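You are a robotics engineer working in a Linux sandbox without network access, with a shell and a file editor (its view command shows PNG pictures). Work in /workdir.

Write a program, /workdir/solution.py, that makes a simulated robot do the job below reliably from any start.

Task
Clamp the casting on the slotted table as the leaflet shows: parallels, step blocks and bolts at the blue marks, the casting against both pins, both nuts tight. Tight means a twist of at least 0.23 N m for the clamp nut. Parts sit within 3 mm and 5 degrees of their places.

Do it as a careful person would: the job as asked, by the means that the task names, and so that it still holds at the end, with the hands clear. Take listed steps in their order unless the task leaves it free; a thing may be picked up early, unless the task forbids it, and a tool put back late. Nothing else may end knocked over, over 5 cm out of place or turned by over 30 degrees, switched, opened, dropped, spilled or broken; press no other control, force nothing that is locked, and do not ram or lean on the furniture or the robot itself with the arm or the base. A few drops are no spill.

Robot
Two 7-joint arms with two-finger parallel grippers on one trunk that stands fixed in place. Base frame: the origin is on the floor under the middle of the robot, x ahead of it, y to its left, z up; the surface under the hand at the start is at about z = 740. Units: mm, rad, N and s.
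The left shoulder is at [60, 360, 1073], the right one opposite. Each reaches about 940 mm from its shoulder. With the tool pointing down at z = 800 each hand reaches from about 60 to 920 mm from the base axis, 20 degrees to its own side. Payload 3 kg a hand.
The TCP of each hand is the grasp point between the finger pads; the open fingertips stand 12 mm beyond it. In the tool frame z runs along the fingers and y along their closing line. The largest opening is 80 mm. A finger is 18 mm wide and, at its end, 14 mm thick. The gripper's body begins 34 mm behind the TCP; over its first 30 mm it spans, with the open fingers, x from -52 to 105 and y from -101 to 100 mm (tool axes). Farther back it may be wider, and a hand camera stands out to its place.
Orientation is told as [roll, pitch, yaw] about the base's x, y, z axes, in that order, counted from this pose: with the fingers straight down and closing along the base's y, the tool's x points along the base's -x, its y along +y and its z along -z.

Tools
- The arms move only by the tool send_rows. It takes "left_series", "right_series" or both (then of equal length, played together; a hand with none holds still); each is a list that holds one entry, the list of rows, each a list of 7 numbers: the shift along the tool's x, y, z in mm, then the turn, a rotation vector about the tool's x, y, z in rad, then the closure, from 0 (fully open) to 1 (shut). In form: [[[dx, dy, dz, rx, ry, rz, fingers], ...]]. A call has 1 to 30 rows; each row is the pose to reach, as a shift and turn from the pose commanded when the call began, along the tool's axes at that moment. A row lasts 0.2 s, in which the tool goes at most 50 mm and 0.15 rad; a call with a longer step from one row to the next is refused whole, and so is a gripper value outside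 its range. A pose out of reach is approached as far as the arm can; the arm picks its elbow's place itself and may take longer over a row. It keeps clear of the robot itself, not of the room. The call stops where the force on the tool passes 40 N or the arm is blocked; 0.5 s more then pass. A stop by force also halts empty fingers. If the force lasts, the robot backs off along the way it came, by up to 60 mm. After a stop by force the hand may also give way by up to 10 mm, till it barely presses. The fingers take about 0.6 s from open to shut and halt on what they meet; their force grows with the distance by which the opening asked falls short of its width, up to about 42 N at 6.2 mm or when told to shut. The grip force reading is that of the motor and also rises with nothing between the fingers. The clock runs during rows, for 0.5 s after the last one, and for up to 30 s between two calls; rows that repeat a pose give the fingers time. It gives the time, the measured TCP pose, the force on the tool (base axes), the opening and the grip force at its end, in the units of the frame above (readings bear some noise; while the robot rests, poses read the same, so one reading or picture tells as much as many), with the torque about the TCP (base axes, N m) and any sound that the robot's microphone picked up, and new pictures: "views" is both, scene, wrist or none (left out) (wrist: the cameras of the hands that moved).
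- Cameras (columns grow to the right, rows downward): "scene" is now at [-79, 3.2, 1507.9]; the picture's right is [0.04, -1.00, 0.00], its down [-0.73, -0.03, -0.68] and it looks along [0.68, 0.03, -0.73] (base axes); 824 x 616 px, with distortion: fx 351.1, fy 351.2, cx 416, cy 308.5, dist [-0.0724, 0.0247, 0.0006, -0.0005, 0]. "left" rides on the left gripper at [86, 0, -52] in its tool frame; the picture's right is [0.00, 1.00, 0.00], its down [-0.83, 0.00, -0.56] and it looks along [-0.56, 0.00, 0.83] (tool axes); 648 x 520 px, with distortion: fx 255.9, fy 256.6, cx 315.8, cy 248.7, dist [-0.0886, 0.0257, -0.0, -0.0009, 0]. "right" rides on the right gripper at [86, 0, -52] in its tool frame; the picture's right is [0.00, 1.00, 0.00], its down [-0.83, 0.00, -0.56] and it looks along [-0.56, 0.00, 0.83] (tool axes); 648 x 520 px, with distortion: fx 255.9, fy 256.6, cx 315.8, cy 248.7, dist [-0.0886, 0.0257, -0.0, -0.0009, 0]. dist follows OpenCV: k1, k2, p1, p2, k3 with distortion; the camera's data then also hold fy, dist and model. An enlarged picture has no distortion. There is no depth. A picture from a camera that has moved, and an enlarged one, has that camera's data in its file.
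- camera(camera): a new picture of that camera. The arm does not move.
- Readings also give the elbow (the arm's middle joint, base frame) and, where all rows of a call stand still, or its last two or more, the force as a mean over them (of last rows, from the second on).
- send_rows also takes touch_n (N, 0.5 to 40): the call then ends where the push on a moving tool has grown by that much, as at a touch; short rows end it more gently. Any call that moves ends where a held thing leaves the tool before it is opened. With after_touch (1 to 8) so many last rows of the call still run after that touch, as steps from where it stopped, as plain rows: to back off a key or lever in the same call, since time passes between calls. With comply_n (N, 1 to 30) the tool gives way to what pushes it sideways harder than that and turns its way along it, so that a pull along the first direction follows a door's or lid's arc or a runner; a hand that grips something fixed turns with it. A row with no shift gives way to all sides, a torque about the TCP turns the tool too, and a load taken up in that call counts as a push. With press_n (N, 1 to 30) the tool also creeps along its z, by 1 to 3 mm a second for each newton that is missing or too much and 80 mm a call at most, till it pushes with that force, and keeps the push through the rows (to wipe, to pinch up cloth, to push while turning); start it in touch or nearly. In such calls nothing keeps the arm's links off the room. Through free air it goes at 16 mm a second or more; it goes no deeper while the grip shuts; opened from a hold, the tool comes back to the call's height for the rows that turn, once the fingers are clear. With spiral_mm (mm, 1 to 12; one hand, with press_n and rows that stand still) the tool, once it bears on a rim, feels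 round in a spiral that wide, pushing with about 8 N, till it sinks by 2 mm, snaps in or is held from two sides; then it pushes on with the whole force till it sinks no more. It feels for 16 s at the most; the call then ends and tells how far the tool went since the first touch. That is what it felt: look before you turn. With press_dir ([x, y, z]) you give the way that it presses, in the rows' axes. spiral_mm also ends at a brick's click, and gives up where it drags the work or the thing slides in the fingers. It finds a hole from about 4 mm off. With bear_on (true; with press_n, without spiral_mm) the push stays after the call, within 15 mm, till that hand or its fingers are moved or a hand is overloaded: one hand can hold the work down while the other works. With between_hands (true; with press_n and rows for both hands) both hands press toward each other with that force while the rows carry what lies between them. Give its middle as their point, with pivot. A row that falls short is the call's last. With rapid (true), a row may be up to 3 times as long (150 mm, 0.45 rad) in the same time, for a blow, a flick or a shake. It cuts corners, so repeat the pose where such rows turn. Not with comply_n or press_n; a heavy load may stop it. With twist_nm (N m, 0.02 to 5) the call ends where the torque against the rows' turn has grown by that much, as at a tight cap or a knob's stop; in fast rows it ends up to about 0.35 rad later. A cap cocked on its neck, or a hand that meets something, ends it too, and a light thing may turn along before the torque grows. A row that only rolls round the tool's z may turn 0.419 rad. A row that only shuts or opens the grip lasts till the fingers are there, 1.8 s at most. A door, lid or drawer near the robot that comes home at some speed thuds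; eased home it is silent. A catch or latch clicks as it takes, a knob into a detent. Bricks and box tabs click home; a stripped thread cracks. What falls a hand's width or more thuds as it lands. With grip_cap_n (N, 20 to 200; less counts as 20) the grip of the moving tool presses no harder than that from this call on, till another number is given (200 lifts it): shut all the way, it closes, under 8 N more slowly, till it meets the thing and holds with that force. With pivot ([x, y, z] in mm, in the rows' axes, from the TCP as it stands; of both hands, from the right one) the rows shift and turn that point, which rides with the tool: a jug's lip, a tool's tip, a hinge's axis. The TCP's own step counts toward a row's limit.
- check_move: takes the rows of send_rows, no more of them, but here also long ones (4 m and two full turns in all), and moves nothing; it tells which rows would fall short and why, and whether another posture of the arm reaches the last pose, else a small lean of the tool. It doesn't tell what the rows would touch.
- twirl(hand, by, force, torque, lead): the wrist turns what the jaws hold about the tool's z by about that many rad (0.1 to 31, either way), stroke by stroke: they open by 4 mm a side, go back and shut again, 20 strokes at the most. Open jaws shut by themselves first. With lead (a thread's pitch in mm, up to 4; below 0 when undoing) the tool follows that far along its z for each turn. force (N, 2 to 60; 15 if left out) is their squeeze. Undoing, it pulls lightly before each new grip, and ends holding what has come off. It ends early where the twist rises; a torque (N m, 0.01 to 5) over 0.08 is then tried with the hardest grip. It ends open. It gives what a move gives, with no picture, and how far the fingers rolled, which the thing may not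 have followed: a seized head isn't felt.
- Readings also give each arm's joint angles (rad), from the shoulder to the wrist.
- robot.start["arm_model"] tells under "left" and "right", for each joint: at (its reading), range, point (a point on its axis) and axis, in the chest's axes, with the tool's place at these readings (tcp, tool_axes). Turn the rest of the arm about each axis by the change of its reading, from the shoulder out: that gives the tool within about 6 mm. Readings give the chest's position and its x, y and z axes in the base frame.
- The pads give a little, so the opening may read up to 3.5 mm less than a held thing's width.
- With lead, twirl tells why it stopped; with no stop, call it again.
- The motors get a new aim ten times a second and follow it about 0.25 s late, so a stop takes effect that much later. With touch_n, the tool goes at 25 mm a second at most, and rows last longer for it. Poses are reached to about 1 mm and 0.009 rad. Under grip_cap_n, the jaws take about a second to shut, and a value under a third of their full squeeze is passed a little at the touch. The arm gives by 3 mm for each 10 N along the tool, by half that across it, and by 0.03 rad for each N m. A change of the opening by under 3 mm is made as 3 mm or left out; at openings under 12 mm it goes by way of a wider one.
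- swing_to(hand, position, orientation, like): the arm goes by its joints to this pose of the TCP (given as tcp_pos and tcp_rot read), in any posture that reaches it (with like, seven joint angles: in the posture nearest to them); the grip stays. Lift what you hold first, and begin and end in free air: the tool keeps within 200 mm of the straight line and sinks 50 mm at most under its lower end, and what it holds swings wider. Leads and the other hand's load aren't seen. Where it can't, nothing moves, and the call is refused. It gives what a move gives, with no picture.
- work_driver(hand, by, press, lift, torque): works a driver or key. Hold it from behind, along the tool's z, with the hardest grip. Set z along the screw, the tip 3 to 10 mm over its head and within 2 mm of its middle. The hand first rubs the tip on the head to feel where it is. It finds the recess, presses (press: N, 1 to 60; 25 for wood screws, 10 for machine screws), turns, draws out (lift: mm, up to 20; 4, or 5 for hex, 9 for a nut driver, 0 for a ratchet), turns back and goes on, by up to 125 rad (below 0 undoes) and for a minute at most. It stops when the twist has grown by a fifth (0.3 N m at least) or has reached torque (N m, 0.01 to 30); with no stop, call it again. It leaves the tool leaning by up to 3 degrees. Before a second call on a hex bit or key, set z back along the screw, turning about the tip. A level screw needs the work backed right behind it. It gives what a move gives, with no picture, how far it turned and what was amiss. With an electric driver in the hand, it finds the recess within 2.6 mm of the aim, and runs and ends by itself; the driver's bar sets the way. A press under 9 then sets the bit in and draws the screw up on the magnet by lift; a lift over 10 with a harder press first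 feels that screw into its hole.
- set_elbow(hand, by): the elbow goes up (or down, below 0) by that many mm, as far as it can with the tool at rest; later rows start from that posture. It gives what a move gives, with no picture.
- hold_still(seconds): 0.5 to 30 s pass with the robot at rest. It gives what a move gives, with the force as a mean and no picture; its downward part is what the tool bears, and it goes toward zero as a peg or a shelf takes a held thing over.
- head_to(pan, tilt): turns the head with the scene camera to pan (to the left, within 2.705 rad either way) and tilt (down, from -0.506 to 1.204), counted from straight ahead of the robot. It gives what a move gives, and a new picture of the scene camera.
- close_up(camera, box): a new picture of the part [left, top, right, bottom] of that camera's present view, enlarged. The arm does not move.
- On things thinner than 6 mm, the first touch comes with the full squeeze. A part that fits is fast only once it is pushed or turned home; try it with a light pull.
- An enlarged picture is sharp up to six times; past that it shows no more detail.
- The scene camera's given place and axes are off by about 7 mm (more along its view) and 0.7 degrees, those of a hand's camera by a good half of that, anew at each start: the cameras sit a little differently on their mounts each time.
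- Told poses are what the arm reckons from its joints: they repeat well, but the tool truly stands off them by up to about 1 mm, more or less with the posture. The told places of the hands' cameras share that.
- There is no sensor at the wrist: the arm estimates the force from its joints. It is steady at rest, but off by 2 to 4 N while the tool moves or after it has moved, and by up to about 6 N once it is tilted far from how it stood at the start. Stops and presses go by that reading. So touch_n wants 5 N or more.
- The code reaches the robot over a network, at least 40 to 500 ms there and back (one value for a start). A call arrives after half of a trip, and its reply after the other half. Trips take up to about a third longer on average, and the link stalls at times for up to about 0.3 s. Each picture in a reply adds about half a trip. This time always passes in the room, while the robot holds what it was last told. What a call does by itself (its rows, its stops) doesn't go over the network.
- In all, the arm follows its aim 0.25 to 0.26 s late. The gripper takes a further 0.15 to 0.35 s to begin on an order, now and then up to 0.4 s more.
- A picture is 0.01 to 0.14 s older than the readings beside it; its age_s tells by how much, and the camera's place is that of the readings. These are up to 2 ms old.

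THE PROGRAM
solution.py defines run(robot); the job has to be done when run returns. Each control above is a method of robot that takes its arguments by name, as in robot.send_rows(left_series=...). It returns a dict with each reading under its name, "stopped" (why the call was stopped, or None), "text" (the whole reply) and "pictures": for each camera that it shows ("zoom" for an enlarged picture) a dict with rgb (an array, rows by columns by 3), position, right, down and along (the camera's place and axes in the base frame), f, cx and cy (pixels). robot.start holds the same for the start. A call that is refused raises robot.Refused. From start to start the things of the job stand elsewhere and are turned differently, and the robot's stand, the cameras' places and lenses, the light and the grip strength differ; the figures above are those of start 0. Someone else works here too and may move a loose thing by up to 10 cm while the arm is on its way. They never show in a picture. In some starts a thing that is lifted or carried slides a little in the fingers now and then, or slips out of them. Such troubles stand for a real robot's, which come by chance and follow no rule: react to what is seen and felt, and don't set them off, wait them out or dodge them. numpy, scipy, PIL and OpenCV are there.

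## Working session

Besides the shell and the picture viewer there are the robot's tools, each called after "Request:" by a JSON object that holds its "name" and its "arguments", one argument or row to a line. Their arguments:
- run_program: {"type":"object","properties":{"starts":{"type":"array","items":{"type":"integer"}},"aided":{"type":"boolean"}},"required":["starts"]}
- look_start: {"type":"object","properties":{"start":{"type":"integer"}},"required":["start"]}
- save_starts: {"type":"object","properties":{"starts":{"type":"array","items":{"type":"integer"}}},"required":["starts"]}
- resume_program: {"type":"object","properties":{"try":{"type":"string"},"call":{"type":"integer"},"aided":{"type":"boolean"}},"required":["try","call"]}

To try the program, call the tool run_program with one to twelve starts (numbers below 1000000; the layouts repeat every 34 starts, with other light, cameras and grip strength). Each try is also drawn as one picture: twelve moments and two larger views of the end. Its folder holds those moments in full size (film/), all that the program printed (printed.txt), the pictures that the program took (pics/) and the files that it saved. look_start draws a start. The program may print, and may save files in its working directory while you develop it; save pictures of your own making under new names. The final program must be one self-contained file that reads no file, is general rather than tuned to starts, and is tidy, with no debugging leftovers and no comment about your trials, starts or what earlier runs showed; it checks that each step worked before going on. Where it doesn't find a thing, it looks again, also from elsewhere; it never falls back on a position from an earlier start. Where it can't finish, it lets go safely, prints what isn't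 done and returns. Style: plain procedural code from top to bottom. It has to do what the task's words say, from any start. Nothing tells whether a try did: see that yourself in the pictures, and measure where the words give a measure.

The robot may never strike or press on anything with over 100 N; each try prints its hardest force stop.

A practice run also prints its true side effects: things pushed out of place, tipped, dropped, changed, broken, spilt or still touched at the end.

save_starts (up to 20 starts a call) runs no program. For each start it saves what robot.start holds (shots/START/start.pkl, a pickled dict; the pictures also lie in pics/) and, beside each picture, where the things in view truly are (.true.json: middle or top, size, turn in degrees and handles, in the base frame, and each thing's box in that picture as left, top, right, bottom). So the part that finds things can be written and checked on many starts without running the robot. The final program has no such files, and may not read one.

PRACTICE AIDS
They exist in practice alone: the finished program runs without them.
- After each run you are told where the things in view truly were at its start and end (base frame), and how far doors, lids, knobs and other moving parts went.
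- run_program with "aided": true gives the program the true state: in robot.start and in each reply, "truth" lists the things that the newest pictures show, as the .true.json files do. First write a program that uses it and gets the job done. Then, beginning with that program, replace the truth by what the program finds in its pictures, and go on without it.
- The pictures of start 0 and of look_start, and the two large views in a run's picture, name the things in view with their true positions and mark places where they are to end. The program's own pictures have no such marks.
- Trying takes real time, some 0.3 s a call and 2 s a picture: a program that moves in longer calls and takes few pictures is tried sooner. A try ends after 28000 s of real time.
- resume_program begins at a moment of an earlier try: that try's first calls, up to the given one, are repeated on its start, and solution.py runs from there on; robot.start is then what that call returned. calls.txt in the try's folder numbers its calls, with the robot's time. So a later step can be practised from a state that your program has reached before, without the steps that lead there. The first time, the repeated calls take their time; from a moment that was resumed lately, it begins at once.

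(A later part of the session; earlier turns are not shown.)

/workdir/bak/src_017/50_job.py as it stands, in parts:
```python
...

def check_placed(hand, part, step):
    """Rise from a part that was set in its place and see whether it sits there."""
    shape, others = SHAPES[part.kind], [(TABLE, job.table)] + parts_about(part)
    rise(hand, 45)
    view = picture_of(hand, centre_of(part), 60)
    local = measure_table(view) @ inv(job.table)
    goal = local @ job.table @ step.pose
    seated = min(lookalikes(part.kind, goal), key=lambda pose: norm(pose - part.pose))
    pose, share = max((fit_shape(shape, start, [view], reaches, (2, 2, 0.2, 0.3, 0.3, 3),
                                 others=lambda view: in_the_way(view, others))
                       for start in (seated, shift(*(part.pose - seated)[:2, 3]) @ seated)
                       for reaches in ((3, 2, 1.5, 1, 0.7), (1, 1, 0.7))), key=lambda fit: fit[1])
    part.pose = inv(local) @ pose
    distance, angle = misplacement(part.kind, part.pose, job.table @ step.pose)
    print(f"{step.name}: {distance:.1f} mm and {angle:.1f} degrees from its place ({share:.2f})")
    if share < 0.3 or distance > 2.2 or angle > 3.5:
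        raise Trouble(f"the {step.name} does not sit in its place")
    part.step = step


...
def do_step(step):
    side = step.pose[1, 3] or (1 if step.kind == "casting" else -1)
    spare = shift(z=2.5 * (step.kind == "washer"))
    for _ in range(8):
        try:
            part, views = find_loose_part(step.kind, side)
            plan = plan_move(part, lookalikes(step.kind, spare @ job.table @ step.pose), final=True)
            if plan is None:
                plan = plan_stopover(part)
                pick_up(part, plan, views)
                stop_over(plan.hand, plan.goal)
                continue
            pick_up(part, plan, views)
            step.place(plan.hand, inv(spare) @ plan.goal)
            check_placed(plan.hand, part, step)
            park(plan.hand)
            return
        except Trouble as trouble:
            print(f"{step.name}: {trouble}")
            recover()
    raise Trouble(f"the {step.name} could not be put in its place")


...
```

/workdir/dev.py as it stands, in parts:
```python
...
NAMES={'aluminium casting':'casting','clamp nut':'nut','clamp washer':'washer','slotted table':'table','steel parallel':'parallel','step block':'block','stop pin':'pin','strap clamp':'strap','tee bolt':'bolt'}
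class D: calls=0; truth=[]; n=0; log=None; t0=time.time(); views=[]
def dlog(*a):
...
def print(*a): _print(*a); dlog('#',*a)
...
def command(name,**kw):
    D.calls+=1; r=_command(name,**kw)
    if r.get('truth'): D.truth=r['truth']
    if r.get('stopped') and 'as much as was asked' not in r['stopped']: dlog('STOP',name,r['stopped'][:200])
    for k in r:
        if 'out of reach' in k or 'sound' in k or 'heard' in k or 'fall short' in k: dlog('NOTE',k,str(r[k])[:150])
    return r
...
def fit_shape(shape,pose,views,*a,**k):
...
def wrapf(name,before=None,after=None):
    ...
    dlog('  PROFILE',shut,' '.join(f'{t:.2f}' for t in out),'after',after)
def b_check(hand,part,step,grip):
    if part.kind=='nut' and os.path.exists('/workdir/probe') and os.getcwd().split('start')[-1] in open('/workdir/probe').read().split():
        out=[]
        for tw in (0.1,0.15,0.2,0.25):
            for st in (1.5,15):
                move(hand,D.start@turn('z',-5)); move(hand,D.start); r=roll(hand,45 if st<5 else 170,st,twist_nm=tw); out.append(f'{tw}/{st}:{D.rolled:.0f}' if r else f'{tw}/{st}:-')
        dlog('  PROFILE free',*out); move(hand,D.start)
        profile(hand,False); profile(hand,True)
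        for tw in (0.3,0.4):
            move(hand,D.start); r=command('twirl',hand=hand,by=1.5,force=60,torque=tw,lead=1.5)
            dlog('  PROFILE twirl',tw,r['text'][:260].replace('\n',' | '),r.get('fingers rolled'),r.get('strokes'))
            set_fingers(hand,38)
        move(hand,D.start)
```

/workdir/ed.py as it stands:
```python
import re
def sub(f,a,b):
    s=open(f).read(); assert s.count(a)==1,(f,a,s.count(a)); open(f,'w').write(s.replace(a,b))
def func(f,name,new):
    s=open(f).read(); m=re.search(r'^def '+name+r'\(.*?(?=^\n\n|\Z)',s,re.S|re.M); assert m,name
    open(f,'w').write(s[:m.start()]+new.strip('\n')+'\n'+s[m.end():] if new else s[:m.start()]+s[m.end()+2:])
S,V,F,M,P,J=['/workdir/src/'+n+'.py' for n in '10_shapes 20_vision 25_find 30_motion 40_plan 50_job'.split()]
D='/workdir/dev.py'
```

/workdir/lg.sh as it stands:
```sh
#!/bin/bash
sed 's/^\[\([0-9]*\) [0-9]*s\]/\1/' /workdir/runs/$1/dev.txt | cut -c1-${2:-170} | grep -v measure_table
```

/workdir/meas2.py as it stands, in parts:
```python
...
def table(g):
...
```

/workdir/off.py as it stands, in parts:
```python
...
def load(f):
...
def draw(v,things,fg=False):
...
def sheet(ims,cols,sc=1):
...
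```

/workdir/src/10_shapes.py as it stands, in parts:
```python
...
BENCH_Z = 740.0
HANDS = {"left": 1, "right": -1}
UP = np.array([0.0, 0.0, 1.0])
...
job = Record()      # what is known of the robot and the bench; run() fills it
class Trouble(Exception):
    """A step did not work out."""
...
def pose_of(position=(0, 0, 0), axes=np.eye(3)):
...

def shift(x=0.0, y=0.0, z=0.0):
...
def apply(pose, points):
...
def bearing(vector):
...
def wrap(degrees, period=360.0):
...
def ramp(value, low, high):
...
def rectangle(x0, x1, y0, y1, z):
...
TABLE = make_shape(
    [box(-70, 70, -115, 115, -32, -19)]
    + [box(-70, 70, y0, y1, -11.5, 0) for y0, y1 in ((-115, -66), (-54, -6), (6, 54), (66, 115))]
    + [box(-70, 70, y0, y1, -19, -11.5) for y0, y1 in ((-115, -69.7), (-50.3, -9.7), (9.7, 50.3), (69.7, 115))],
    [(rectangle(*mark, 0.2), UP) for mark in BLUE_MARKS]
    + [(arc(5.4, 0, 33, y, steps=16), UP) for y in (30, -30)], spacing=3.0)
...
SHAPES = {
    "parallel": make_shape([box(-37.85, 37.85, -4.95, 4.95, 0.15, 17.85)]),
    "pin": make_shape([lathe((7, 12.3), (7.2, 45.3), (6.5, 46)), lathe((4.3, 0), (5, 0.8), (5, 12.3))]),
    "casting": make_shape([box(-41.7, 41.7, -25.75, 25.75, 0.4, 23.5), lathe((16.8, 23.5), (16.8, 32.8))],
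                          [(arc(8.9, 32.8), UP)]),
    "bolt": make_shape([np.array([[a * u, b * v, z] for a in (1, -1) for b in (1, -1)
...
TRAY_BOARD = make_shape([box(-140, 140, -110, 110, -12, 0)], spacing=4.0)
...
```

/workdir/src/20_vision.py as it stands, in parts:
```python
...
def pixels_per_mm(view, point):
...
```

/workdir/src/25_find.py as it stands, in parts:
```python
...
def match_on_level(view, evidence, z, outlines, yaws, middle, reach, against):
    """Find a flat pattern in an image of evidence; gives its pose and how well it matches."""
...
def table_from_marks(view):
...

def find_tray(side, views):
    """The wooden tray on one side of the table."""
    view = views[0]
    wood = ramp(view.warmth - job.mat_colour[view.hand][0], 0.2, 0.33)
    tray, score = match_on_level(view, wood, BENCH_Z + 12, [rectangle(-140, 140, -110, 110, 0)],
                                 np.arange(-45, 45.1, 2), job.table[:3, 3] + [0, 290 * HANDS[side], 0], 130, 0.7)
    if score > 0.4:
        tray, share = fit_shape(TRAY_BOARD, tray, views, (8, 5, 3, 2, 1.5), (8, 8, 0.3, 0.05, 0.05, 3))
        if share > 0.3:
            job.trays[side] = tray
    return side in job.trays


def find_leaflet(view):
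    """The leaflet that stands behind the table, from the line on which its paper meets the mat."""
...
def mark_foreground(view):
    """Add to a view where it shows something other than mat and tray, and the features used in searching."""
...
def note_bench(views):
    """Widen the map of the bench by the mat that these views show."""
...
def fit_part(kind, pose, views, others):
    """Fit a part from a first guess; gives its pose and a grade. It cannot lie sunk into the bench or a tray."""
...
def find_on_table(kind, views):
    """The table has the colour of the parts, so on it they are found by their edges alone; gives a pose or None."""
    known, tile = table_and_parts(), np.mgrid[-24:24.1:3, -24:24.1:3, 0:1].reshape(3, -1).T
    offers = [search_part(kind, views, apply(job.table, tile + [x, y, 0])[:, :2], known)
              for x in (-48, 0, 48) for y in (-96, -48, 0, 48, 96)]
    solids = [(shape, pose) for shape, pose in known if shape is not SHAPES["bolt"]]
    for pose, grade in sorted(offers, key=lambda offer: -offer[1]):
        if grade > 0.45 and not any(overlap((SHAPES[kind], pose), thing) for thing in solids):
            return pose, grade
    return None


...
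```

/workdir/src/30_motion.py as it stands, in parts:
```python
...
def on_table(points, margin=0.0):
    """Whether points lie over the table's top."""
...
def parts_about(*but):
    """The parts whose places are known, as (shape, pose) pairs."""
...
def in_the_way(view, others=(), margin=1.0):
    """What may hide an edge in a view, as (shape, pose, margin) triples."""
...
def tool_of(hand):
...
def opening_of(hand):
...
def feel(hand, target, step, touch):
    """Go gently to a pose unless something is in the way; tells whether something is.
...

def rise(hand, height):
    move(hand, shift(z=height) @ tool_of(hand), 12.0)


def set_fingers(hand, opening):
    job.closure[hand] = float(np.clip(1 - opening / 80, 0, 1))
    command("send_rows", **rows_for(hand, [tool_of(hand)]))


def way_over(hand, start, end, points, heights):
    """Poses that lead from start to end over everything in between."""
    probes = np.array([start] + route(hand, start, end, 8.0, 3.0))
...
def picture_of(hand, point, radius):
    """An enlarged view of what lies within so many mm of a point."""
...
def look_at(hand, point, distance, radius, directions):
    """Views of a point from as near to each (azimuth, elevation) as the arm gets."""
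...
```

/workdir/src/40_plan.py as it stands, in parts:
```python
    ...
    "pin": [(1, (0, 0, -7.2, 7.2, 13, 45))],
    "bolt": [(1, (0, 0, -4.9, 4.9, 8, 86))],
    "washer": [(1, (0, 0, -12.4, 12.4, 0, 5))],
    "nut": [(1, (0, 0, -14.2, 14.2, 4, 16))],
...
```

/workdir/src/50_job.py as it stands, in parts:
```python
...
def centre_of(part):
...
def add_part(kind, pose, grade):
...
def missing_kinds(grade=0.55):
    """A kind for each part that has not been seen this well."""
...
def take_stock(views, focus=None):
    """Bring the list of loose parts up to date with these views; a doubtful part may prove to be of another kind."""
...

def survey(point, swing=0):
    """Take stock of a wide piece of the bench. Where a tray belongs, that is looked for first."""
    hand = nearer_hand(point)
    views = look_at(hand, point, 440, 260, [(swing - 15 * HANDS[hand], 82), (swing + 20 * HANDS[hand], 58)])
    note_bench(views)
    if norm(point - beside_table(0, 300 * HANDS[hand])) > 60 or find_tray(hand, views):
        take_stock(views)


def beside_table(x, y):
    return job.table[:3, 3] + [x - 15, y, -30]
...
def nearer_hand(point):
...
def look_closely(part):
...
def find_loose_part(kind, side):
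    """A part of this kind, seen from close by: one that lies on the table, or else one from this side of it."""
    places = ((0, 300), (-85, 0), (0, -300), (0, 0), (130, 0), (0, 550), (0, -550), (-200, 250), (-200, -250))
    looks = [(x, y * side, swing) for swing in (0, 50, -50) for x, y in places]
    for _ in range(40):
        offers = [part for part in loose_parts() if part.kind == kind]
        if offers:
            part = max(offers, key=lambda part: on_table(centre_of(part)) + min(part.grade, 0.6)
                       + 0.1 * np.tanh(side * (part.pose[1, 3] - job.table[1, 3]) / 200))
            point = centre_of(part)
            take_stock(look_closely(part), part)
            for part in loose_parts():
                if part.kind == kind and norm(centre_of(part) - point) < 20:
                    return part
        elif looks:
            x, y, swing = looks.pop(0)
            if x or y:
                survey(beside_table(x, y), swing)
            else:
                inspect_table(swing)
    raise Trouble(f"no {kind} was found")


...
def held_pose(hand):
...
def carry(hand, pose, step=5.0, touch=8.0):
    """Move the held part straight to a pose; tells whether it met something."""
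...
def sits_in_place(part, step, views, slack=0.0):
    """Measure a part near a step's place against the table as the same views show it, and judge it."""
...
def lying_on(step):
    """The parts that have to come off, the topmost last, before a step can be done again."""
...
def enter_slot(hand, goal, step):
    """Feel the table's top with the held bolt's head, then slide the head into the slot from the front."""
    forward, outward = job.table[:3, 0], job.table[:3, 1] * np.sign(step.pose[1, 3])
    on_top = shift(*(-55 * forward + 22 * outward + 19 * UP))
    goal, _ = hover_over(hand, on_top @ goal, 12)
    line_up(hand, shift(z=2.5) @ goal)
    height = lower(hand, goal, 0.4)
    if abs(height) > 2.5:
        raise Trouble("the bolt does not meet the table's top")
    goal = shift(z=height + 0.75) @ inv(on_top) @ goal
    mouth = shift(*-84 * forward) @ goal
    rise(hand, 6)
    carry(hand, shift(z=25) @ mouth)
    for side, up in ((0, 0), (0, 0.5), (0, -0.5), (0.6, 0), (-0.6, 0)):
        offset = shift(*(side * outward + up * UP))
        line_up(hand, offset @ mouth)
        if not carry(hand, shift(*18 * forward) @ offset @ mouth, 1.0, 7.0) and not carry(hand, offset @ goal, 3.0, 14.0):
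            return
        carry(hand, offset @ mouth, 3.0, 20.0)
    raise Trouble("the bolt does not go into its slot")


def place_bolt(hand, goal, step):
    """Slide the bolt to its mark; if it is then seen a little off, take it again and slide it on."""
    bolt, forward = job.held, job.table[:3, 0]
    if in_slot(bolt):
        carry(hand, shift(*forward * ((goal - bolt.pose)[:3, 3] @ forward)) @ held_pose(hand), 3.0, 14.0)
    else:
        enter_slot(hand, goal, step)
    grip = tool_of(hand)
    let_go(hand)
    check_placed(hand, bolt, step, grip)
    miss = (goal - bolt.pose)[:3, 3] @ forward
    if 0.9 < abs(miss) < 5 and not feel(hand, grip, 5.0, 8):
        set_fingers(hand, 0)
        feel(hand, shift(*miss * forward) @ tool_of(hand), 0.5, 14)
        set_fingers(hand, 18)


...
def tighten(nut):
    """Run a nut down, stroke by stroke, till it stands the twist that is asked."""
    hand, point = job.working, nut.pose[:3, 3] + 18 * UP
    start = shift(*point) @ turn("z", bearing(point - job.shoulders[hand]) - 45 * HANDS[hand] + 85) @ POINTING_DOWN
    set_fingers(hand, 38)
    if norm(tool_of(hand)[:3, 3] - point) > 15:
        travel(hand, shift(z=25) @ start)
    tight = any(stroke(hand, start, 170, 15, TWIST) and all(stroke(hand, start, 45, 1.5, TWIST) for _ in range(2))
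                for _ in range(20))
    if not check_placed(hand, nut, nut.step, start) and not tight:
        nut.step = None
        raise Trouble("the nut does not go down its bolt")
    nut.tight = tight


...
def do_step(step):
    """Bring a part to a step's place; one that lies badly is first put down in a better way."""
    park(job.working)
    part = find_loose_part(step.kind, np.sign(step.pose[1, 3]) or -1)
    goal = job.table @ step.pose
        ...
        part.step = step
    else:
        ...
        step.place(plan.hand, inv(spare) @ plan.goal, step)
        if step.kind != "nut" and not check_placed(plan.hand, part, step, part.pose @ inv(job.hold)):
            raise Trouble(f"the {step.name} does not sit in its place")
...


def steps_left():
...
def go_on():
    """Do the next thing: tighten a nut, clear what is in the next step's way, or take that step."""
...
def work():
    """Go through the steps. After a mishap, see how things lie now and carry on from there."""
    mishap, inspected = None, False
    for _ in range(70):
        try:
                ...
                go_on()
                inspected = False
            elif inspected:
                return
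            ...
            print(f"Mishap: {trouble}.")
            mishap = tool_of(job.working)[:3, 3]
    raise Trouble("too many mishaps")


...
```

View /workdir/m.png

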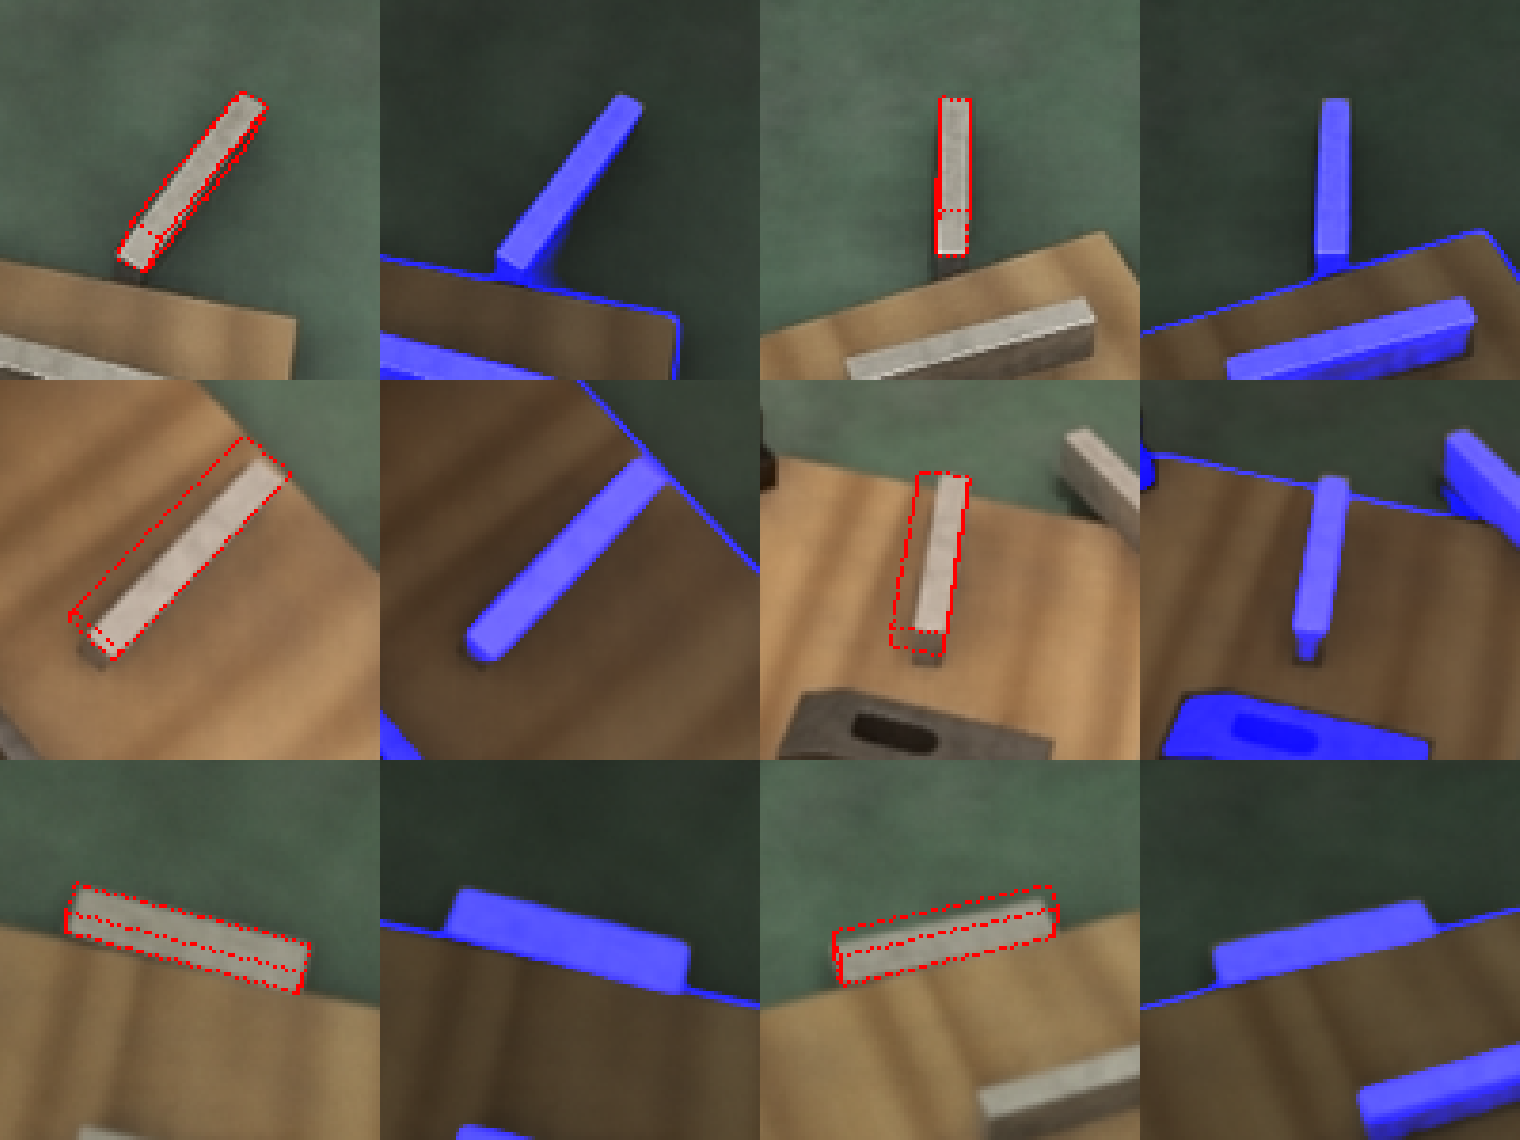

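```bash
cd /workdir && ls runs/019_start9 | grep -E "^v05[0-3]"; ls runs/019_start9/pics | grep -E "^0[45][0-9]_.*png" | tr '\n' ' '; python3 - <<'EOF'
import cv2,numpy as np,glob
r='/workdir/runs/019_start9/'
ims=[cv2.imread(f) for n in (51,52) for f in sorted(glob.glob(r+f'v0{n}_*'))[-1:]]
cv2.imwrite('/workdir/m.png',np.hstack(ims))
EOF
```

```text
v050_fit.jpg
v051_fit.jpg
v051_sits.jpg
v052_fit.jpg
v053_stock.jpg
040_zoom.png 044_zoom.png 051_zoom.png 054_zoom.png 
```

View /workdir/m.png

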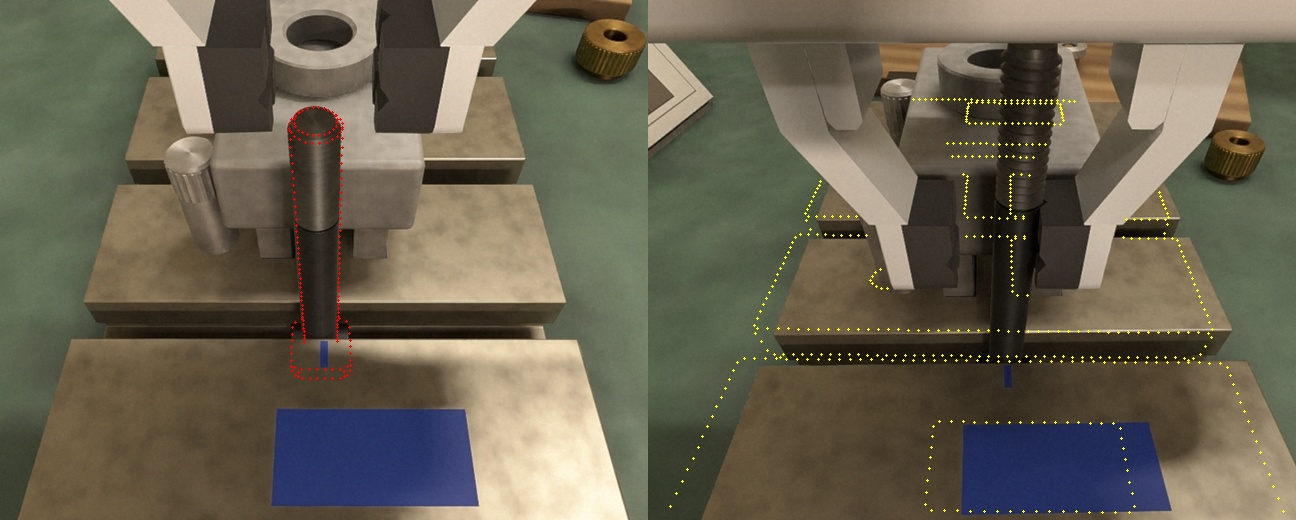

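```bash
cd /workdir && ls runs/019_start9/pics | grep png | sort -n | sed -n 46,54p | tr '\n' ' '; cat > t18.py <<'EOF'
from off import *
import json
d,V=load('runs/019_start9/d051_sits.pkl'); T=job.table
print('v51 tool',apply(inv(T),V[0].tool[:3,3]),(inv(T)@V[0].tool)[:3,:3].round(2).tolist(),V[0].opening)
print('hold',inv(job.hold)[:3,3],inv(job.hold)[:3,:3].round(3).tolist())
for p in job.parts:
    if p.kind=='bolt': print((inv(T)@p.pose).round(2).tolist())
for f in sorted(glob.glob('runs/019_start9/pics/*.json'),key=lambda f:int(f.split('/')[-1].split('_')[0]))[46:54]:
    j=json.load(open(f)); cam=pose_of(j['position'],np.c_[j['right'],j['down'],j['along']]); 
    print(f[-14:],apply(inv(T),cam[:3,3]),list(j)[:12])
EOF
python3 t18.py
```

```text
237_zoom.png 253_zoom.png 258_zoom.png 261_zoom.png 266_zoom.png 273_zoom.png 291_zoom.png 298_zoom.png 330_zoom.png v51 tool [ 0.2  60.11 82.47] [[-0.0, 1.0, 0.0], [1.0, 0.0, -0.0], [-0.0, 0.0, -1.0]] 17.7
hold [-0.37  0.33 54.23] [[-1.0, 0.0, -0.0], [0.0, 1.0, 0.002], [0.0, 0.002, -1.0]]
[[0.26, -0.97, -0.0, -152.47], [0.97, 0.26, 0.0, -287.34], [-0.0, -0.0, 1.0, -18.93], [0.0, 0.0, 0.0, 1.0]]
[[0.0, 1.0, 0.0, 0.1], [-1.0, 0.0, 0.0, 60.39], [0.0, -0.0, 1.0, -16.26], [0.0, 0.0, 0.0, 1.0]]
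[[0.99, -0.0, -0.12, 256.61], [-0.12, 0.05, -0.99, -645.5], [0.01, 1.0, 0.05, -21.97], [0.0, 0.0, 0.0, 1.0]]
/253_zoom.json [ -1.    97.12 116.37] ['position', 'right', 'down', 'along', 'f', 'cx', 'cy', 'age_s']
/258_zoom.json [-235.54  286.9   190.57] ['position', 'right', 'down', 'along', 'f', 'cx', 'cy', 'age_s']
/261_zoom.json [-168.82  398.01  216.46] ['position', 'right', 'down', 'along', 'f', 'cx', 'cy', 'age_s']
/266_zoom.json [-200.17  337.38  133.66] ['position', 'right', 'down', 'along', 'f', 'cx', 'cy', 'age_s']
/273_zoom.json [-55.18 169.69 120.27] ['position', 'right', 'down', 'along', 'f', 'cx', 'cy', 'age_s']
/291_zoom.json [ -0.16 147.41 135.57] ['position', 'right', 'down', 'along', 'f', 'cx', 'cy', 'age_s']
/298_zoom.json [ -3.96 150.01  92.57] ['position', 'right', 'down', 'along', 'f', 'cx', 'cy', 'age_s']
/330_zoom.json [-105.85  147.8   405.67] ['position', 'right', 'down', 'along', 'f', 'cx', 'cy', 'age_s']
```

```bash
cd /workdir && cat > solution.py <<'EOF'
import numpy as np, cv2
def run(robot):
    def show(tag,r):
        print(tag,r['left_tcp_pos'],r['left_tcp_rot'],'F',r['left_wrist_force'],'w',r['left_gripper_width'],r['left_grip_force'],r.get('stopped'))
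    n=[0]
    def pic():
        r=robot.close_up(camera='left',box=[250,150,390,262]); cv2.imwrite(f'p{n[0]}.png',r['pictures']['zoom']['rgb'][::-1,::-1,::-1]); n[0]+=1
        print([(t['name'],t['centre'],t['tilt']) for t in r.get('truth',[]) if t['name'] in('tee bolt','slotted table')])
    show('start',robot.start); pic()
    show('open',robot.send_rows(left_series=[[[0,0,0,0,0,0,0.775]]])); pic()
    for k in range(8):
        show(f'up{k}',robot.send_rows(left_series=[[[0,0,-2,0,0,0,0.775],[0,0,-4,0,0,0,0.775]]]))
        if k in (1,4): pic()
EOF
```

```text
(no output)
```

Request:
{"name": "resume_program", "arguments": {
  "try": "019_start9",
  "call": 254,
  "aided": true
}}

```text
start 9: the program ran to its end; ended at 526 s after 13 calls; force stops 1, the hardest at 41 N; side effects: clamping bolt0 is still touched; picture: runs/020_start9/film.png
truly, at the start (base frame, mm): slotted table middle [686.0, -87.0, 756.0], turned -85.0 degrees; aluminium casting middle [742.0, 275.0, 768.0], turned -116.0 degrees; stop pin middle [611.0, 360.0, 763.0], turned 35.0 degrees; tee bolt middle [547.0, 237.0, 796.0], turned -89.0 degrees; steel parallel middle [820.0, -467.0, 749.0], turned -143.0 degrees; step block middle [755.0, 165.0, 773.0], turned 23.0 degrees; strap clamp middle [652.0, 259.0, 766.0], turned -89.0 degrees; clamp washer middle [633.0, 158.0, 762.0], turned -89.0 degrees; stop pin middle [568.0, -436.0, 775.0], turned -88.0 degrees; tee bolt middle [557.0, -385.0, 796.0], turned -100.0 degrees; steel parallel middle [716.0, -433.0, 761.0], turned -100.0 degrees; step block middle [743.0, -240.0, 752.0], turned 8.0 degrees; strap clamp middle [657.0, -423.0, 766.0], turned -100.0 degrees; clamp washer middle [654.0, -321.0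, 762.0], turned -100.0 degrees; clamp nut middle [532.0, 189.0, 760.0], turned 77.0 degrees; clamp nut middle [558.0, -208.0, 748.0], turned 3.0 degrees
truly, at the end (base frame, mm): slotted table middle [684.0, -86.0, 756.0], turned -84.0 degrees; aluminium casting middle [685.0, -85.0, 806.0], turned -85.0 degrees; stop pin middle [714.0, -53.0, 783.0], turned 6.0 degrees; tee bolt middle [673.0, -26.0, 797.0], turned -175.0 degrees; steel parallel middle [698.0, -85.0, 781.0], turned -84.0 degrees; step block middle [755.0, 165.0, 773.0], turned 23.0 degrees; strap clamp middle [652.0, 259.0, 766.0], turned -89.0 degrees; clamp washer middle [633.0, 158.0, 762.0], turned -89.0 degrees; stop pin middle [720.0, -112.0, 783.0], turned -54.0 degrees; tee bolt middle [557.0, -385.0, 796.0], turned -100.0 degrees; steel parallel middle [670.0, -87.0, 781.0], turned -85.0 degrees; step block middle [743.0, -240.0, 752.0], turned 8.0 degrees; strap clamp middle [657.0, -423.0, 766.0], turned -100.0 degrees; clamp washer middle [654.0, -321.0, 762.0], turned -100.0 degrees; clamp nut middle [532.0, 189.0, 760.0], turned 77.0 degrees; clamp nut middle [558.0, -208.0, 748.0], turned 3.0 degrees
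start [680.7, -26.7, 809.4] [0.002, 0.0, -1.492] F [-1.2, -0.4, 0.5] w 9.3 24.0 None
[('slotted table', [686.0, -87.0, 756.0], 0), ('tee bolt', [681.0, -27.0, 797.0], 2), ('tee bolt', [557.0, -385.0, 796.0], 0)]
open [680.6, -26.7, 809.5] [0.009, 0.0, -1.492] F [0.5, 0.9, 1.0] w 18.3 0.3 None
[('slotted table', [686.0, -87.0, 756.0], 0), ('tee bolt', [677.0, -27.0, 797.0], 3), ('tee bolt', [557.0, -385.0, 796.0], 0)]
up0 [680.4, -26.6, 809.5] [0.009, 0.0, -1.492] F [3.2, -1.1, -7.8] w 17.7 0.0 None
up1 [680.6, -26.5, 809.6] [0.007, 0.0, -1.492] F [4.2, -2.9, -14.4] w 17.7 0.1 None
[('slotted table', [686.0, -87.0, 756.0], 0), ('tee bolt', [677.0, -27.0, 797.0], 3), ('tee bolt', [557.0, -385.0, 796.0], 0)]
up2 [679.9, -26.3, 809.5] [0.007, 0.0, -1.492] F [7.2, -6.2, -21.5] w 17.1 0.1 None
up3 [679.6, -26.3, 809.5] [0.002, 0.001, -1.492] F [7.9, -7.8, -29.8] w 16.8 0.2 None
up4 [678.6, -25.7, 809.7] [0.0, 0.005, -1.489] F [7.1, -6.6, -35.0] w 16.8 0.0 None
[('slotted table', [685.0, -87.0, 756.0], 0), ('tee bolt', [676.0, -27.0, 797.0], 2), ('tee bolt', [557.0, -385.0, 796.0], 0)]
up5 [676.7, -25.3, 809.7] [-0.005, 0.004, -1.485] F [-0.1, -0.9, -6.1] w 18.0 0.1 stopped in row 2 (left hand): the force on the tool passed its limit at 41 N (the readings are from after the stop); the commanded pose is now the measured one
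up6 [676.6, -25.3, 809.7] [-0.007, 0.005, -1.485] F [1.1, -1.8, -11.7] w 17.7 0.0 None
up7 [676.3, -25.3, 809.7] [-0.007, 0.005, -1.485] F [3.6, -4.0, -19.0] w 17.4 0.1 None
```

```bash
cd /workdir && python3 -c "
import cv2,numpy as np
cv2.imwrite('m.png',np.hstack([cv2.imread(f'runs/020_start9/p{i}.png') for i in (0,1)]))"; grep -h "plan bolt" runs/01[5-9]*/dev.txt | sed 's/.*plan bolt//' | awk '{print $(NF-2),$NF}' | sort | uniq -c
```

```text
      8 54.4] 0/0
      2 55.9] 0/0
     13 75.4] 0/0
      2 76.4] 10/10
      1 78.1] 15/15
```

View /workdir/m.png

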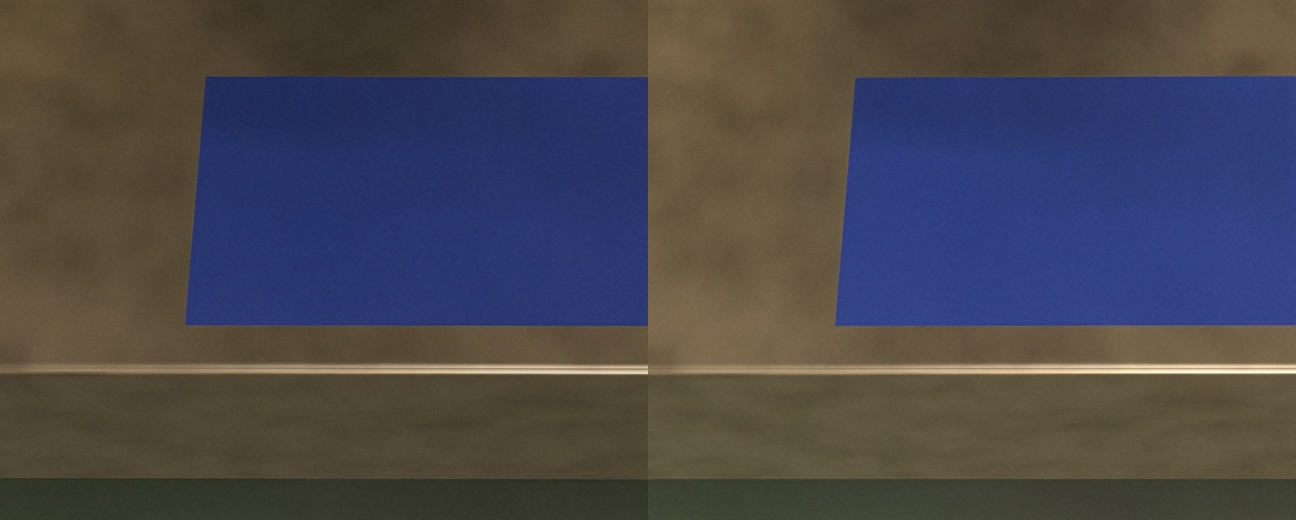

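```bash
cd /workdir && ./lg.sh 019_start16 200 | sed 's/  */ /g' | sed -n 6,24p; sed -n 91,101p runs/019_start16/calls.txt | tr '\n' ';'; for s in 6 12 16; do echo "== $s"; ./lg.sh 019_start$s 200 | sed 's/  */ /g' | grep -E "stroke.*True|stroke 45" | cut -c1-175;  ./lg.sh 019_start$s 200 | sed 's/  */ /g' | tail -9 | grep -E "casting|strap"; done; python3 t17.py 019_start6 019_start12 019_start16 | cut -c1-200 | grep -E "runs|casting \{|nut|washer"
```

```text
50 stock v15 0.5s parallel0.70 strap0.83 parallel0.66 | parallel err [-1.2 -0.1 -0. ] tilt 0.0/0 dyaw -0.2
51 plan parallel 1.4s right cost 5.0 w 10 open 22 at [-0. 0. 15.] lean 0/0
54 pick_up v17 parallel 0.91 err [-0.6 -0.3 -0.5] tilt 0.5/0 dyaw -0.2
61 hold v18 0.5s 0.87 moved [-0.5 -0.1 0.5] [0.1 0.7 0.3] err [-0.6 -0.8 -1. ] tilt 0.9/1 dyaw -0.1
67 lower 0.8
70 sits v19 back parallel True 0.91 [-0.1 0.6 0.1] 0.3 true [-0.2 1.2 0. ] 0 tilt 0
78 stock v20 0.4s parallel0.91 | parallel err [-0.6 -0.9 0.1] tilt 90.0/90 dyaw -0.7
79 plan parallel 0.6s right cost 31.2 w 76 open 80 at [ 0. 11.5 -0.6] lean 40/50
83 pick_up v22 parallel 0.88 err [ 1.2 -0.2 -0.2] tilt 92.3/90 dyaw -0.6
91 hold v23 0.7s 0.86 moved [-5. 0.9 2. ] [ -0.3 -16.5 0.2] err [ 4.2 -0.4 1.5] tilt 163.7/180 dyaw 0.3
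97 lower 1.6
100 sits v24 front parallel False 0.84 [-9.9 -1.3 0.1] 1.1 true [-10. -1.5 0. ] 0 tilt 180
100 # Mishap: the front parallel does not sit in its place.
101 == survey [643.9 45.1 740. ]
107 stock v25 2.6s parallel0.72 block0.70 washer0.80 strap0.78 pin0.84 casting0.79 bolt0.72 nut0.63 
107 == inspect
113 sits v27 back parallel True 0.82 [-0. 0.3 -0. ] 0.5 true [-0.2 1.2 0. ] 0 tilt 0
113 stock v27 0.5s parallel0.65 
113 on table block 8s None
91 179.2 s close_up;92 181.5 s send_rows;93 182.5 s send_rows;94 183.4 s send_rows;95 184.4 s send_rows;96 186.3 s send_rows;97 188.3 s send_rows;98 189.7 s send_rows;99 191.2 s send_rows;100 191.5 s close_up;101 193.4 s send_rows;== 6
758 sits v106 right strap True 0.87 [ 0.8 -0.4 -0. ] 0.4 true [ 0.4 -0.4 -0.5] -1 tilt 0
758 sits v106 left strap True 0.82 [ 0.7 -0.6 -0.1] 0.7 true [ 0.7 -0.3 -0.5] -1 tilt 0
758 sits v106 casting True 0.80 [ 0.6 0.4 -0.2] 0.6 true [ 0.8 1.2 -0.6] -1 tilt 0
761 # The casting is clamped.
== 12
853 sits v125 right strap True 0.88 [ 0.6 0.3 -0. ] 0.6 true [ 1. 0.5 -0.5] 0 tilt 0
853 sits v125 left strap True 0.85 [-0. -0.7 -0. ] 0.1 true [-1. -0.5 -0.5] 1 tilt 0
853 sits v125 casting True 0.82 [ 0.6 1.4 -0.2] 0.2 true [ 0.5 1.3 -0.6] 0 tilt 0
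856 # The casting is clamped.
== 16
751 sits v108 left strap True 0.84 [ 1. -0.4 0.1] 0.1 true [ 0.5 -0.1 -0.5] 0 tilt 0
751 sits v108 casting True 0.75 [-0. -0.1 0. ] 0.2 true [ 1. 0.2 -0.6] 0 tilt 0
751 sits v108 right strap True 0.74 [0.2 0.1 0.1] 0.2 true [ 1.4 0.6 -0.5] 0 tilt 0
754 # The casting is clamped.
runs/019_start12
   d064_sits.pkl casting {'casting': (1.9, 66.0, 0), 'pinL': (34.3, '', 3), 'pinR': (34.2, '', 3), 'table': (0.4, -114.0, 0)}
   d109_sits.pkl right washer {'casting': (0.9, 66.0, 0), 'pinL': (34.3, '', 2), 'pinR': (34.2, '', 1), 'table': (0.4, -114.0, 0)}
   d119_sits.pkl right nut {'casting': (0.6, 66.0, 0), 'pinL': (33.4, '', 0), 'pinR': (32.9, '', 0), 'table': (0.4, -114.0, 0)}
   d124_sits.pkl left nut {'casting': (0.9, 66.0, 0), 'pinL': (33.4, '', 0), 'pinR': (32.9, '', 0), 'table': (0.4, -114.0, 0)}
   d126_sits.pkl casting {'casting': (1.0, 66.0, 0), 'pinL': (33.4, '', 0), 'pinR': (33.0, '', 0), 'table': (0.5, -114.0, 0)}
runs/019_start16
   d048_sits.pkl casting {'casting': (1.1, 77.0, 0), 'pinL': (34.2, '', 2), 'pinR': (34.5, '', 2), 'table': (0.1, -103.0, 0)}
   d102_sits.pkl right nut {'casting': (1.0, 77.0, 0), 'pinL': (33.1, '', 0), 'pinR': (33.4, '', 0), 'table': (0.0, -103.0, 0)}
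runs/019_start6
   d046_sits.pkl casting {'casting': (1.9, -103.0, 0), 'pinL': (34.4, '', 3), 'pinR': (34.2, '', 2), 'table': (-0.0, -102.0, 0)}
   d093_sits.pkl right nut {'casting': (0.7, -103.0, 0), 'pinL': (33.4, '', 0), 'pinR': (33.0, '', 0), 'table': (-0.0, -102.0, 0)}
   d100_sits.pkl casting {'casting': (0.6, -103.0, 0), 'pinL': (33.3, '', 0), 'pinR': (32.8, '', 0), 'table': (-0.2, -102.0, 0)}
   d107_sits.pkl left nut {'casting': (0.7, -103.0, 0), 'pinL': (33.4, '', 0), 'pinR': (32.9, '', 0), 'table': (-0.1, -102.0, 0)}
```

```bash
cd /workdir && cat >> dev.py <<'EOF'


wrapf('check_placed',b_check)
wrapf('do_step',b_step)
def near(grip):
    return [f"{NAMES[u['name']]}{apply(inv(job.table),u['centre'])}{wrap(u['yaw']-bearing(job.table[:3,0])+90,360 if 'nut' in u['name'] else 90):.0f}" for u in D.truth if norm((u['centre']-grip)[:2])<15 and 'washer' not in u['name']]
def fault(when):
    """faults.txt: start step-name when  -> the fingers open for a moment"""
    if not os.path.exists('/workdir/faults.txt') or not job.held: return
    for line in open('/workdir/faults.txt').read().splitlines():
        st,name,w=line.split(',')
        if os.getcwd().endswith('start'+st) and name==D.step.name and w==when and line not in D.done:
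            D.done.append(line); dlog('!!!! FAULT',line); set_fingers(job.working,opening_of(job.working)+12); set_fingers(job.working,0)
D.done=[]
wrapf('line_up',lambda *a: fault('line'))
wrapf('hover_over',lambda *a: fault('lift'))
wrapf('measure_hold',lambda *a: fault('hover'))
_follow=follow
def follow(hand,poses,**k):
    if job.held and len(poses)>12 and not k and os.path.exists('/workdir/faults.txt') and sys._getframe(1).f_code.co_name=='travel':
        if _follow(hand,poses[:len(poses)//2]): return True
        fault('carry'); poses=poses[len(poses)//2:]
    return _follow(hand,poses,**k)
_work=work
def work():
    _work()
    if os.path.exists('/workdir/gaps'):
        for y in (30,-30):
            v=look_at(job.working,apply(job.table,[26,y,35]),150,22,[(bearing(job.table[:3,0])-bearing(job.table[:3,3]-job.shoulders[job.working]),90)])[0]; cv2.imwrite(f'gap{y}.png',v.rgb[::-1,::-1,::-1])
            dlog('GAP',pixels_per_mm(v,apply(job.table,[26,y,35])),apply(inv(job.table),v.camera[:3,3]),[(NAMES[u['name']],apply(inv(job.table),u['centre']),u['tilt']) for u in D.truth if NAMES.get(u['name']) in('pin','casting')])
_run=run
def run(robot):
    try: _run(robot)
    except BaseException: dlog(traceback.format_exc()); raise
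    finally: dlog('END',job.readings['time'],'cpu',time.process_time(),'MB',__import__('resource').getrusage(0).ru_maxrss//1024)
EOF
sed -i "s/^    D.calls+=1; r=_command(name,\*\*kw)/    D.calls+=1\n    if D.calls>2200: raise SystemExit('dev call limit')\n    r=_command(name,**kw)/" dev.py
rm -rf runs/019_start9/pics; (cd runs/019_start9; ls | grep -E "^[dv]([1-9][0-9][0-9]|[0-9]{4})" | xargs rm)
cat > t19.py <<'EOF'
from off import *
ims=[]
for f in sys.argv[1:]:
    d,V=load(f); kind=d['kind']; t0=time.time()
    for v in V: mark_foreground(v)
    r=find_on_table(kind,V)
    tr=[t for t in V[-1].truth if NAMES.get(t['name'])==kind]
    print(f,kind,r and (round(r[1],2),apply(r[0],SHAPES[kind].centre)),[(t['centre'],t['tilt']) for t in tr],round(time.time()-t0,1))
    ims+=[draw(v,[(SHAPES[kind],r[0])] if r else []) for v in V]
sheet(ims,2 if len(ims)<=4 else 4,1 if len(ims)<=4 else .6)
EOF
python3 t19.py runs/019_start9/d056_table_bolt.pkl
```

```text
runs/019_start9/d056_table_bolt.pkl bolt None [([600.0, 10.0, 797.0], 0), ([557.0, -385.0, 796.0], 0)] 2.4
```

View /workdir/m.png

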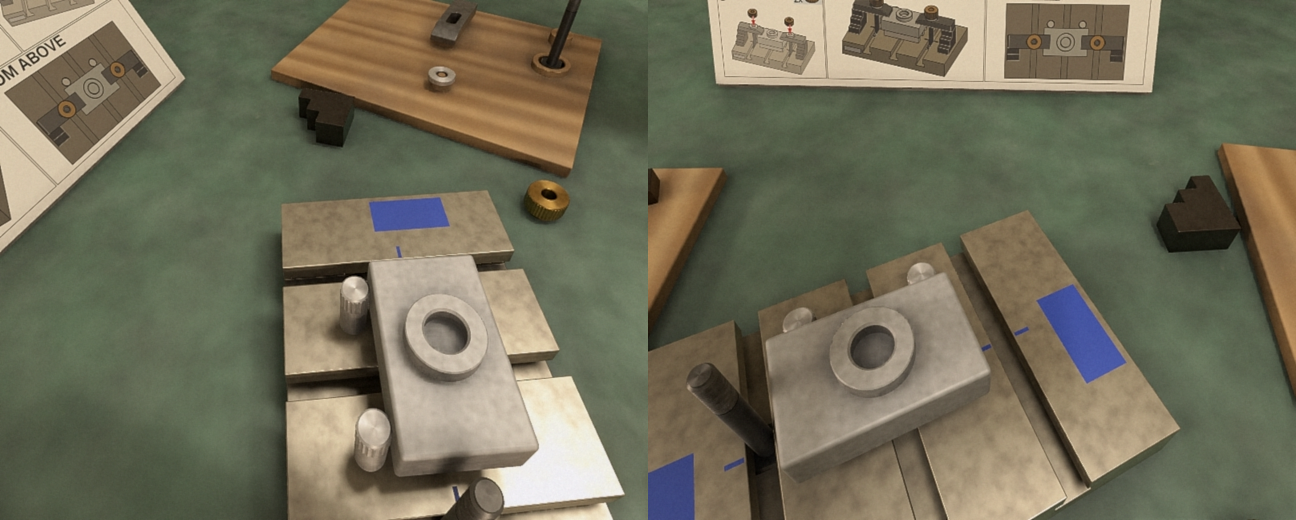

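```bash
cd /workdir && cat > e3.py <<'EOF'
from ed import *
sub(P,'''    "bolt": [(1, (0, 0, -4.9, 4.9, 8, 86))],
''','''    "bolt": [(1, (0, 0, -4.9, 4.9, 70, 86)), (1, (0, 0, -4.3, 4.3, 8, 38))],     # pads catch at the thread's end
''')
func(M,'rise','''
def rise(hand, height):
    """Lift the empty hand gently. If a finger has caught on something, go back and open wider."""
    start = tool_of(hand)
    for _ in range(3):
        if not feel(hand, shift(z=height) @ start, 5.0, 10):
            return
        feel(hand, shift(z=-2) @ start, 1.0, 10)
        set_fingers(hand, opening_of(hand) + 10)
    raise Trouble(f"the {hand} hand is caught")
''')
sub(J,'''    rise(hand, 6)
    carry(hand, shift(z=25) @ mouth)''','''    carry(hand, shift(z=6) @ held_pose(hand))
    carry(hand, shift(z=25) @ mouth)''')
func(J,'check_placed','''
def check_placed(hand, part, step):
    """Rise from a part that was let go, and see whether it sits in its place."""
    rise(hand, 45)
    return sits_in_place(part, step, [picture_of(hand, centre_of(part), 60)])
''')
sub(J,'''    check_placed(hand, bolt, step, grip)
    miss = (goal - bolt.pose)[:3, 3] @ forward
    if 0.9 < abs(miss) < 5 and not feel(hand, grip, 5.0, 8):
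        set_fingers(hand, 0)
        feel(hand, shift(*miss * forward) @ tool_of(hand), 0.5, 14)
        set_fingers(hand, 18)''','''    check_placed(hand, bolt, step)
    miss = (goal - bolt.pose)[:3, 3] @ forward
    if not feel(hand, grip, 5.0, 8) and 1.3 < abs(miss) < 5:
        set_fingers(hand, 0)
        feel(hand, shift(*miss * forward) @ tool_of(hand), 0.5, 14)
        set_fingers(hand, 18)''')
sub(J,'check_placed(hand, nut, nut.step, start)','check_placed(hand, nut, nut.step)')
sub(J,'check_placed(plan.hand, part, step, part.pose @ inv(job.hold))','check_placed(plan.hand, part, step)')
sub(D,'def b_check(hand,part,step,grip):','def b_check(hand,part,step):')
func(J,'survey','''
def survey(point, swing=0):
    """Take stock of a wide piece of the bench, once it is known where the tray on that side is."""
    hand, side = nearer_hand(point), "left" if point[1] > job.table[1, 3] else "right"
    views = look_at(hand, point, 440, 260, [(swing - 15 * HANDS[hand], 82), (swing + 20 * HANDS[hand], 58)])
    note_bench(views)
    find_tray(side, views)
    if side in job.trays:
        take_stock(views)
''')
func(F,'find_tray','''
def find_tray(side, views):
    """The wooden tray on one side of the table, unless it is seen to be where it was."""
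    view, leeway = views[0], (8, 8, 0.3, 0.05, 0.05, 3)
    if side in job.trays and fit_shape(TRAY_BOARD, job.trays[side], views, (2, 1.5), leeway)[1] > 0.25:
        return
    wood = ramp(view.warmth - job.mat_colour[view.hand][0], 0.2, 0.33)
    tray, score = match_on_level(view, wood, BENCH_Z + 12, [rectangle(-140, 140, -110, 110, 0)],
                                 np.arange(-45, 45.1, 2), job.table[:3, 3] + [0, 290 * HANDS[side], 0], 130, 0.7)
    if score > 0.4:
        tray, share = fit_shape(TRAY_BOARD, tray, views, (8, 5, 3, 2, 1.5), leeway)
        if share > 0.3:
            job.trays[side] = tray
''')
func(J,'inspect_table','''
def look_at_table(swing):
    """Views of the whole table. If it has moved, what is on it has moved along, and it is looked at again."""
    for _ in range(2):
        views = look_at(job.working, job.table[:3, 3] + 20 * UP, 290, 150, [(swing - 35, 55), (swing + 35, 55)])
        others = parts_about()
        fits = [fit_shape(TABLE, start, views, reaches, (8, 8, 0.01, 0.01, 0.01, 3),
                          others=lambda view: in_the_way(view, others))
                for start in (job.table, table_from_marks(views[0])[0]) if start is not None
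                for reaches in ((2, 1.5, 1), (10, 6, 4, 2, 1.5, 1))]
        table, share = max(fits, key=lambda fit: fit[1])
        if share < 0.4:
            break
        for part in job.parts:
            if on_table(centre_of(part)):
                part.pose = table @ inv(job.table) @ part.pose
        moved, job.table = norm((table - job.table)[:3, 3]), table
        if moved < 15:
            break
    return views


def inspect_table(swing=0):
    """Look the table over: has a part left its place, has a lost one fallen on it?"""
    views = look_at_table(swing)
    for part in [part for part in job.parts if part.step]:
        above = lying_on(part.step)
        if above and part.kind not in ("casting", "block", "strap"):
            continue
        if not (sits_in_place(part, part.step, views, 0.5) or sits_in_place(part, part.step, look_closely(part), 0.5)):
            print(f"The {part.step.name} seems to be out of its place.")
            if all(other.kind != "nut" for other in [part] + above):
                part.step, part.grade = None, 0.5
    take_stock(views)
    for kind in dict.fromkeys(missing_kinds()):
        if found := find_on_table(kind, views):
            add_part(kind, *found)
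''')
sub(F,'''    solids = [(shape, pose) for shape, pose in known''','''    offers += [fit_part(kind, job.table @ step.pose, views, known) for step in steps_left() if step.kind == kind]
    solids = [(shape, pose) for shape, pose in known''')
sub(J,'for swing in (0, 50, -50) for x, y in places]\n    for _ in range(40):','for swing in (0, 50) for x, y in places]\n    for _ in range(30):')
sub(J,'''    mishap, inspected = None, False
    for _ in range(70):''','''    mishap, failures, inspected = None, 0, False
    for _ in range(70):''')
sub(J,'''                go_on()
                inspected = False''','''                go_on()
                failures, inspected = 0, False''')
sub(J,'''            mishap = tool_of(job.working)[:3, 3]
    raise''','''            mishap, failures = tool_of(job.working)[:3, 3], failures + 1
            if failures == 5:
                break
    raise''')
EOF
python3 e3.py && grep -n "offers += \[fit_part" -A6 src/25_find.py
```

```text
320:    offers += [fit_part(kind, job.table @ step.pose, views, known) for step in steps_left() if step.kind == kind]
321-    solids = [(shape, pose) for shape, pose in known if shape is not SHAPES["bolt"]]
322-    for pose, grade in sorted(offers, key=lambda offer: -offer[1]):
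323-        if grade > 0.45 and not any(overlap((SHAPES[kind], pose), thing) for thing in solids):
324-            return pose, grade
325-    return None
326-
```

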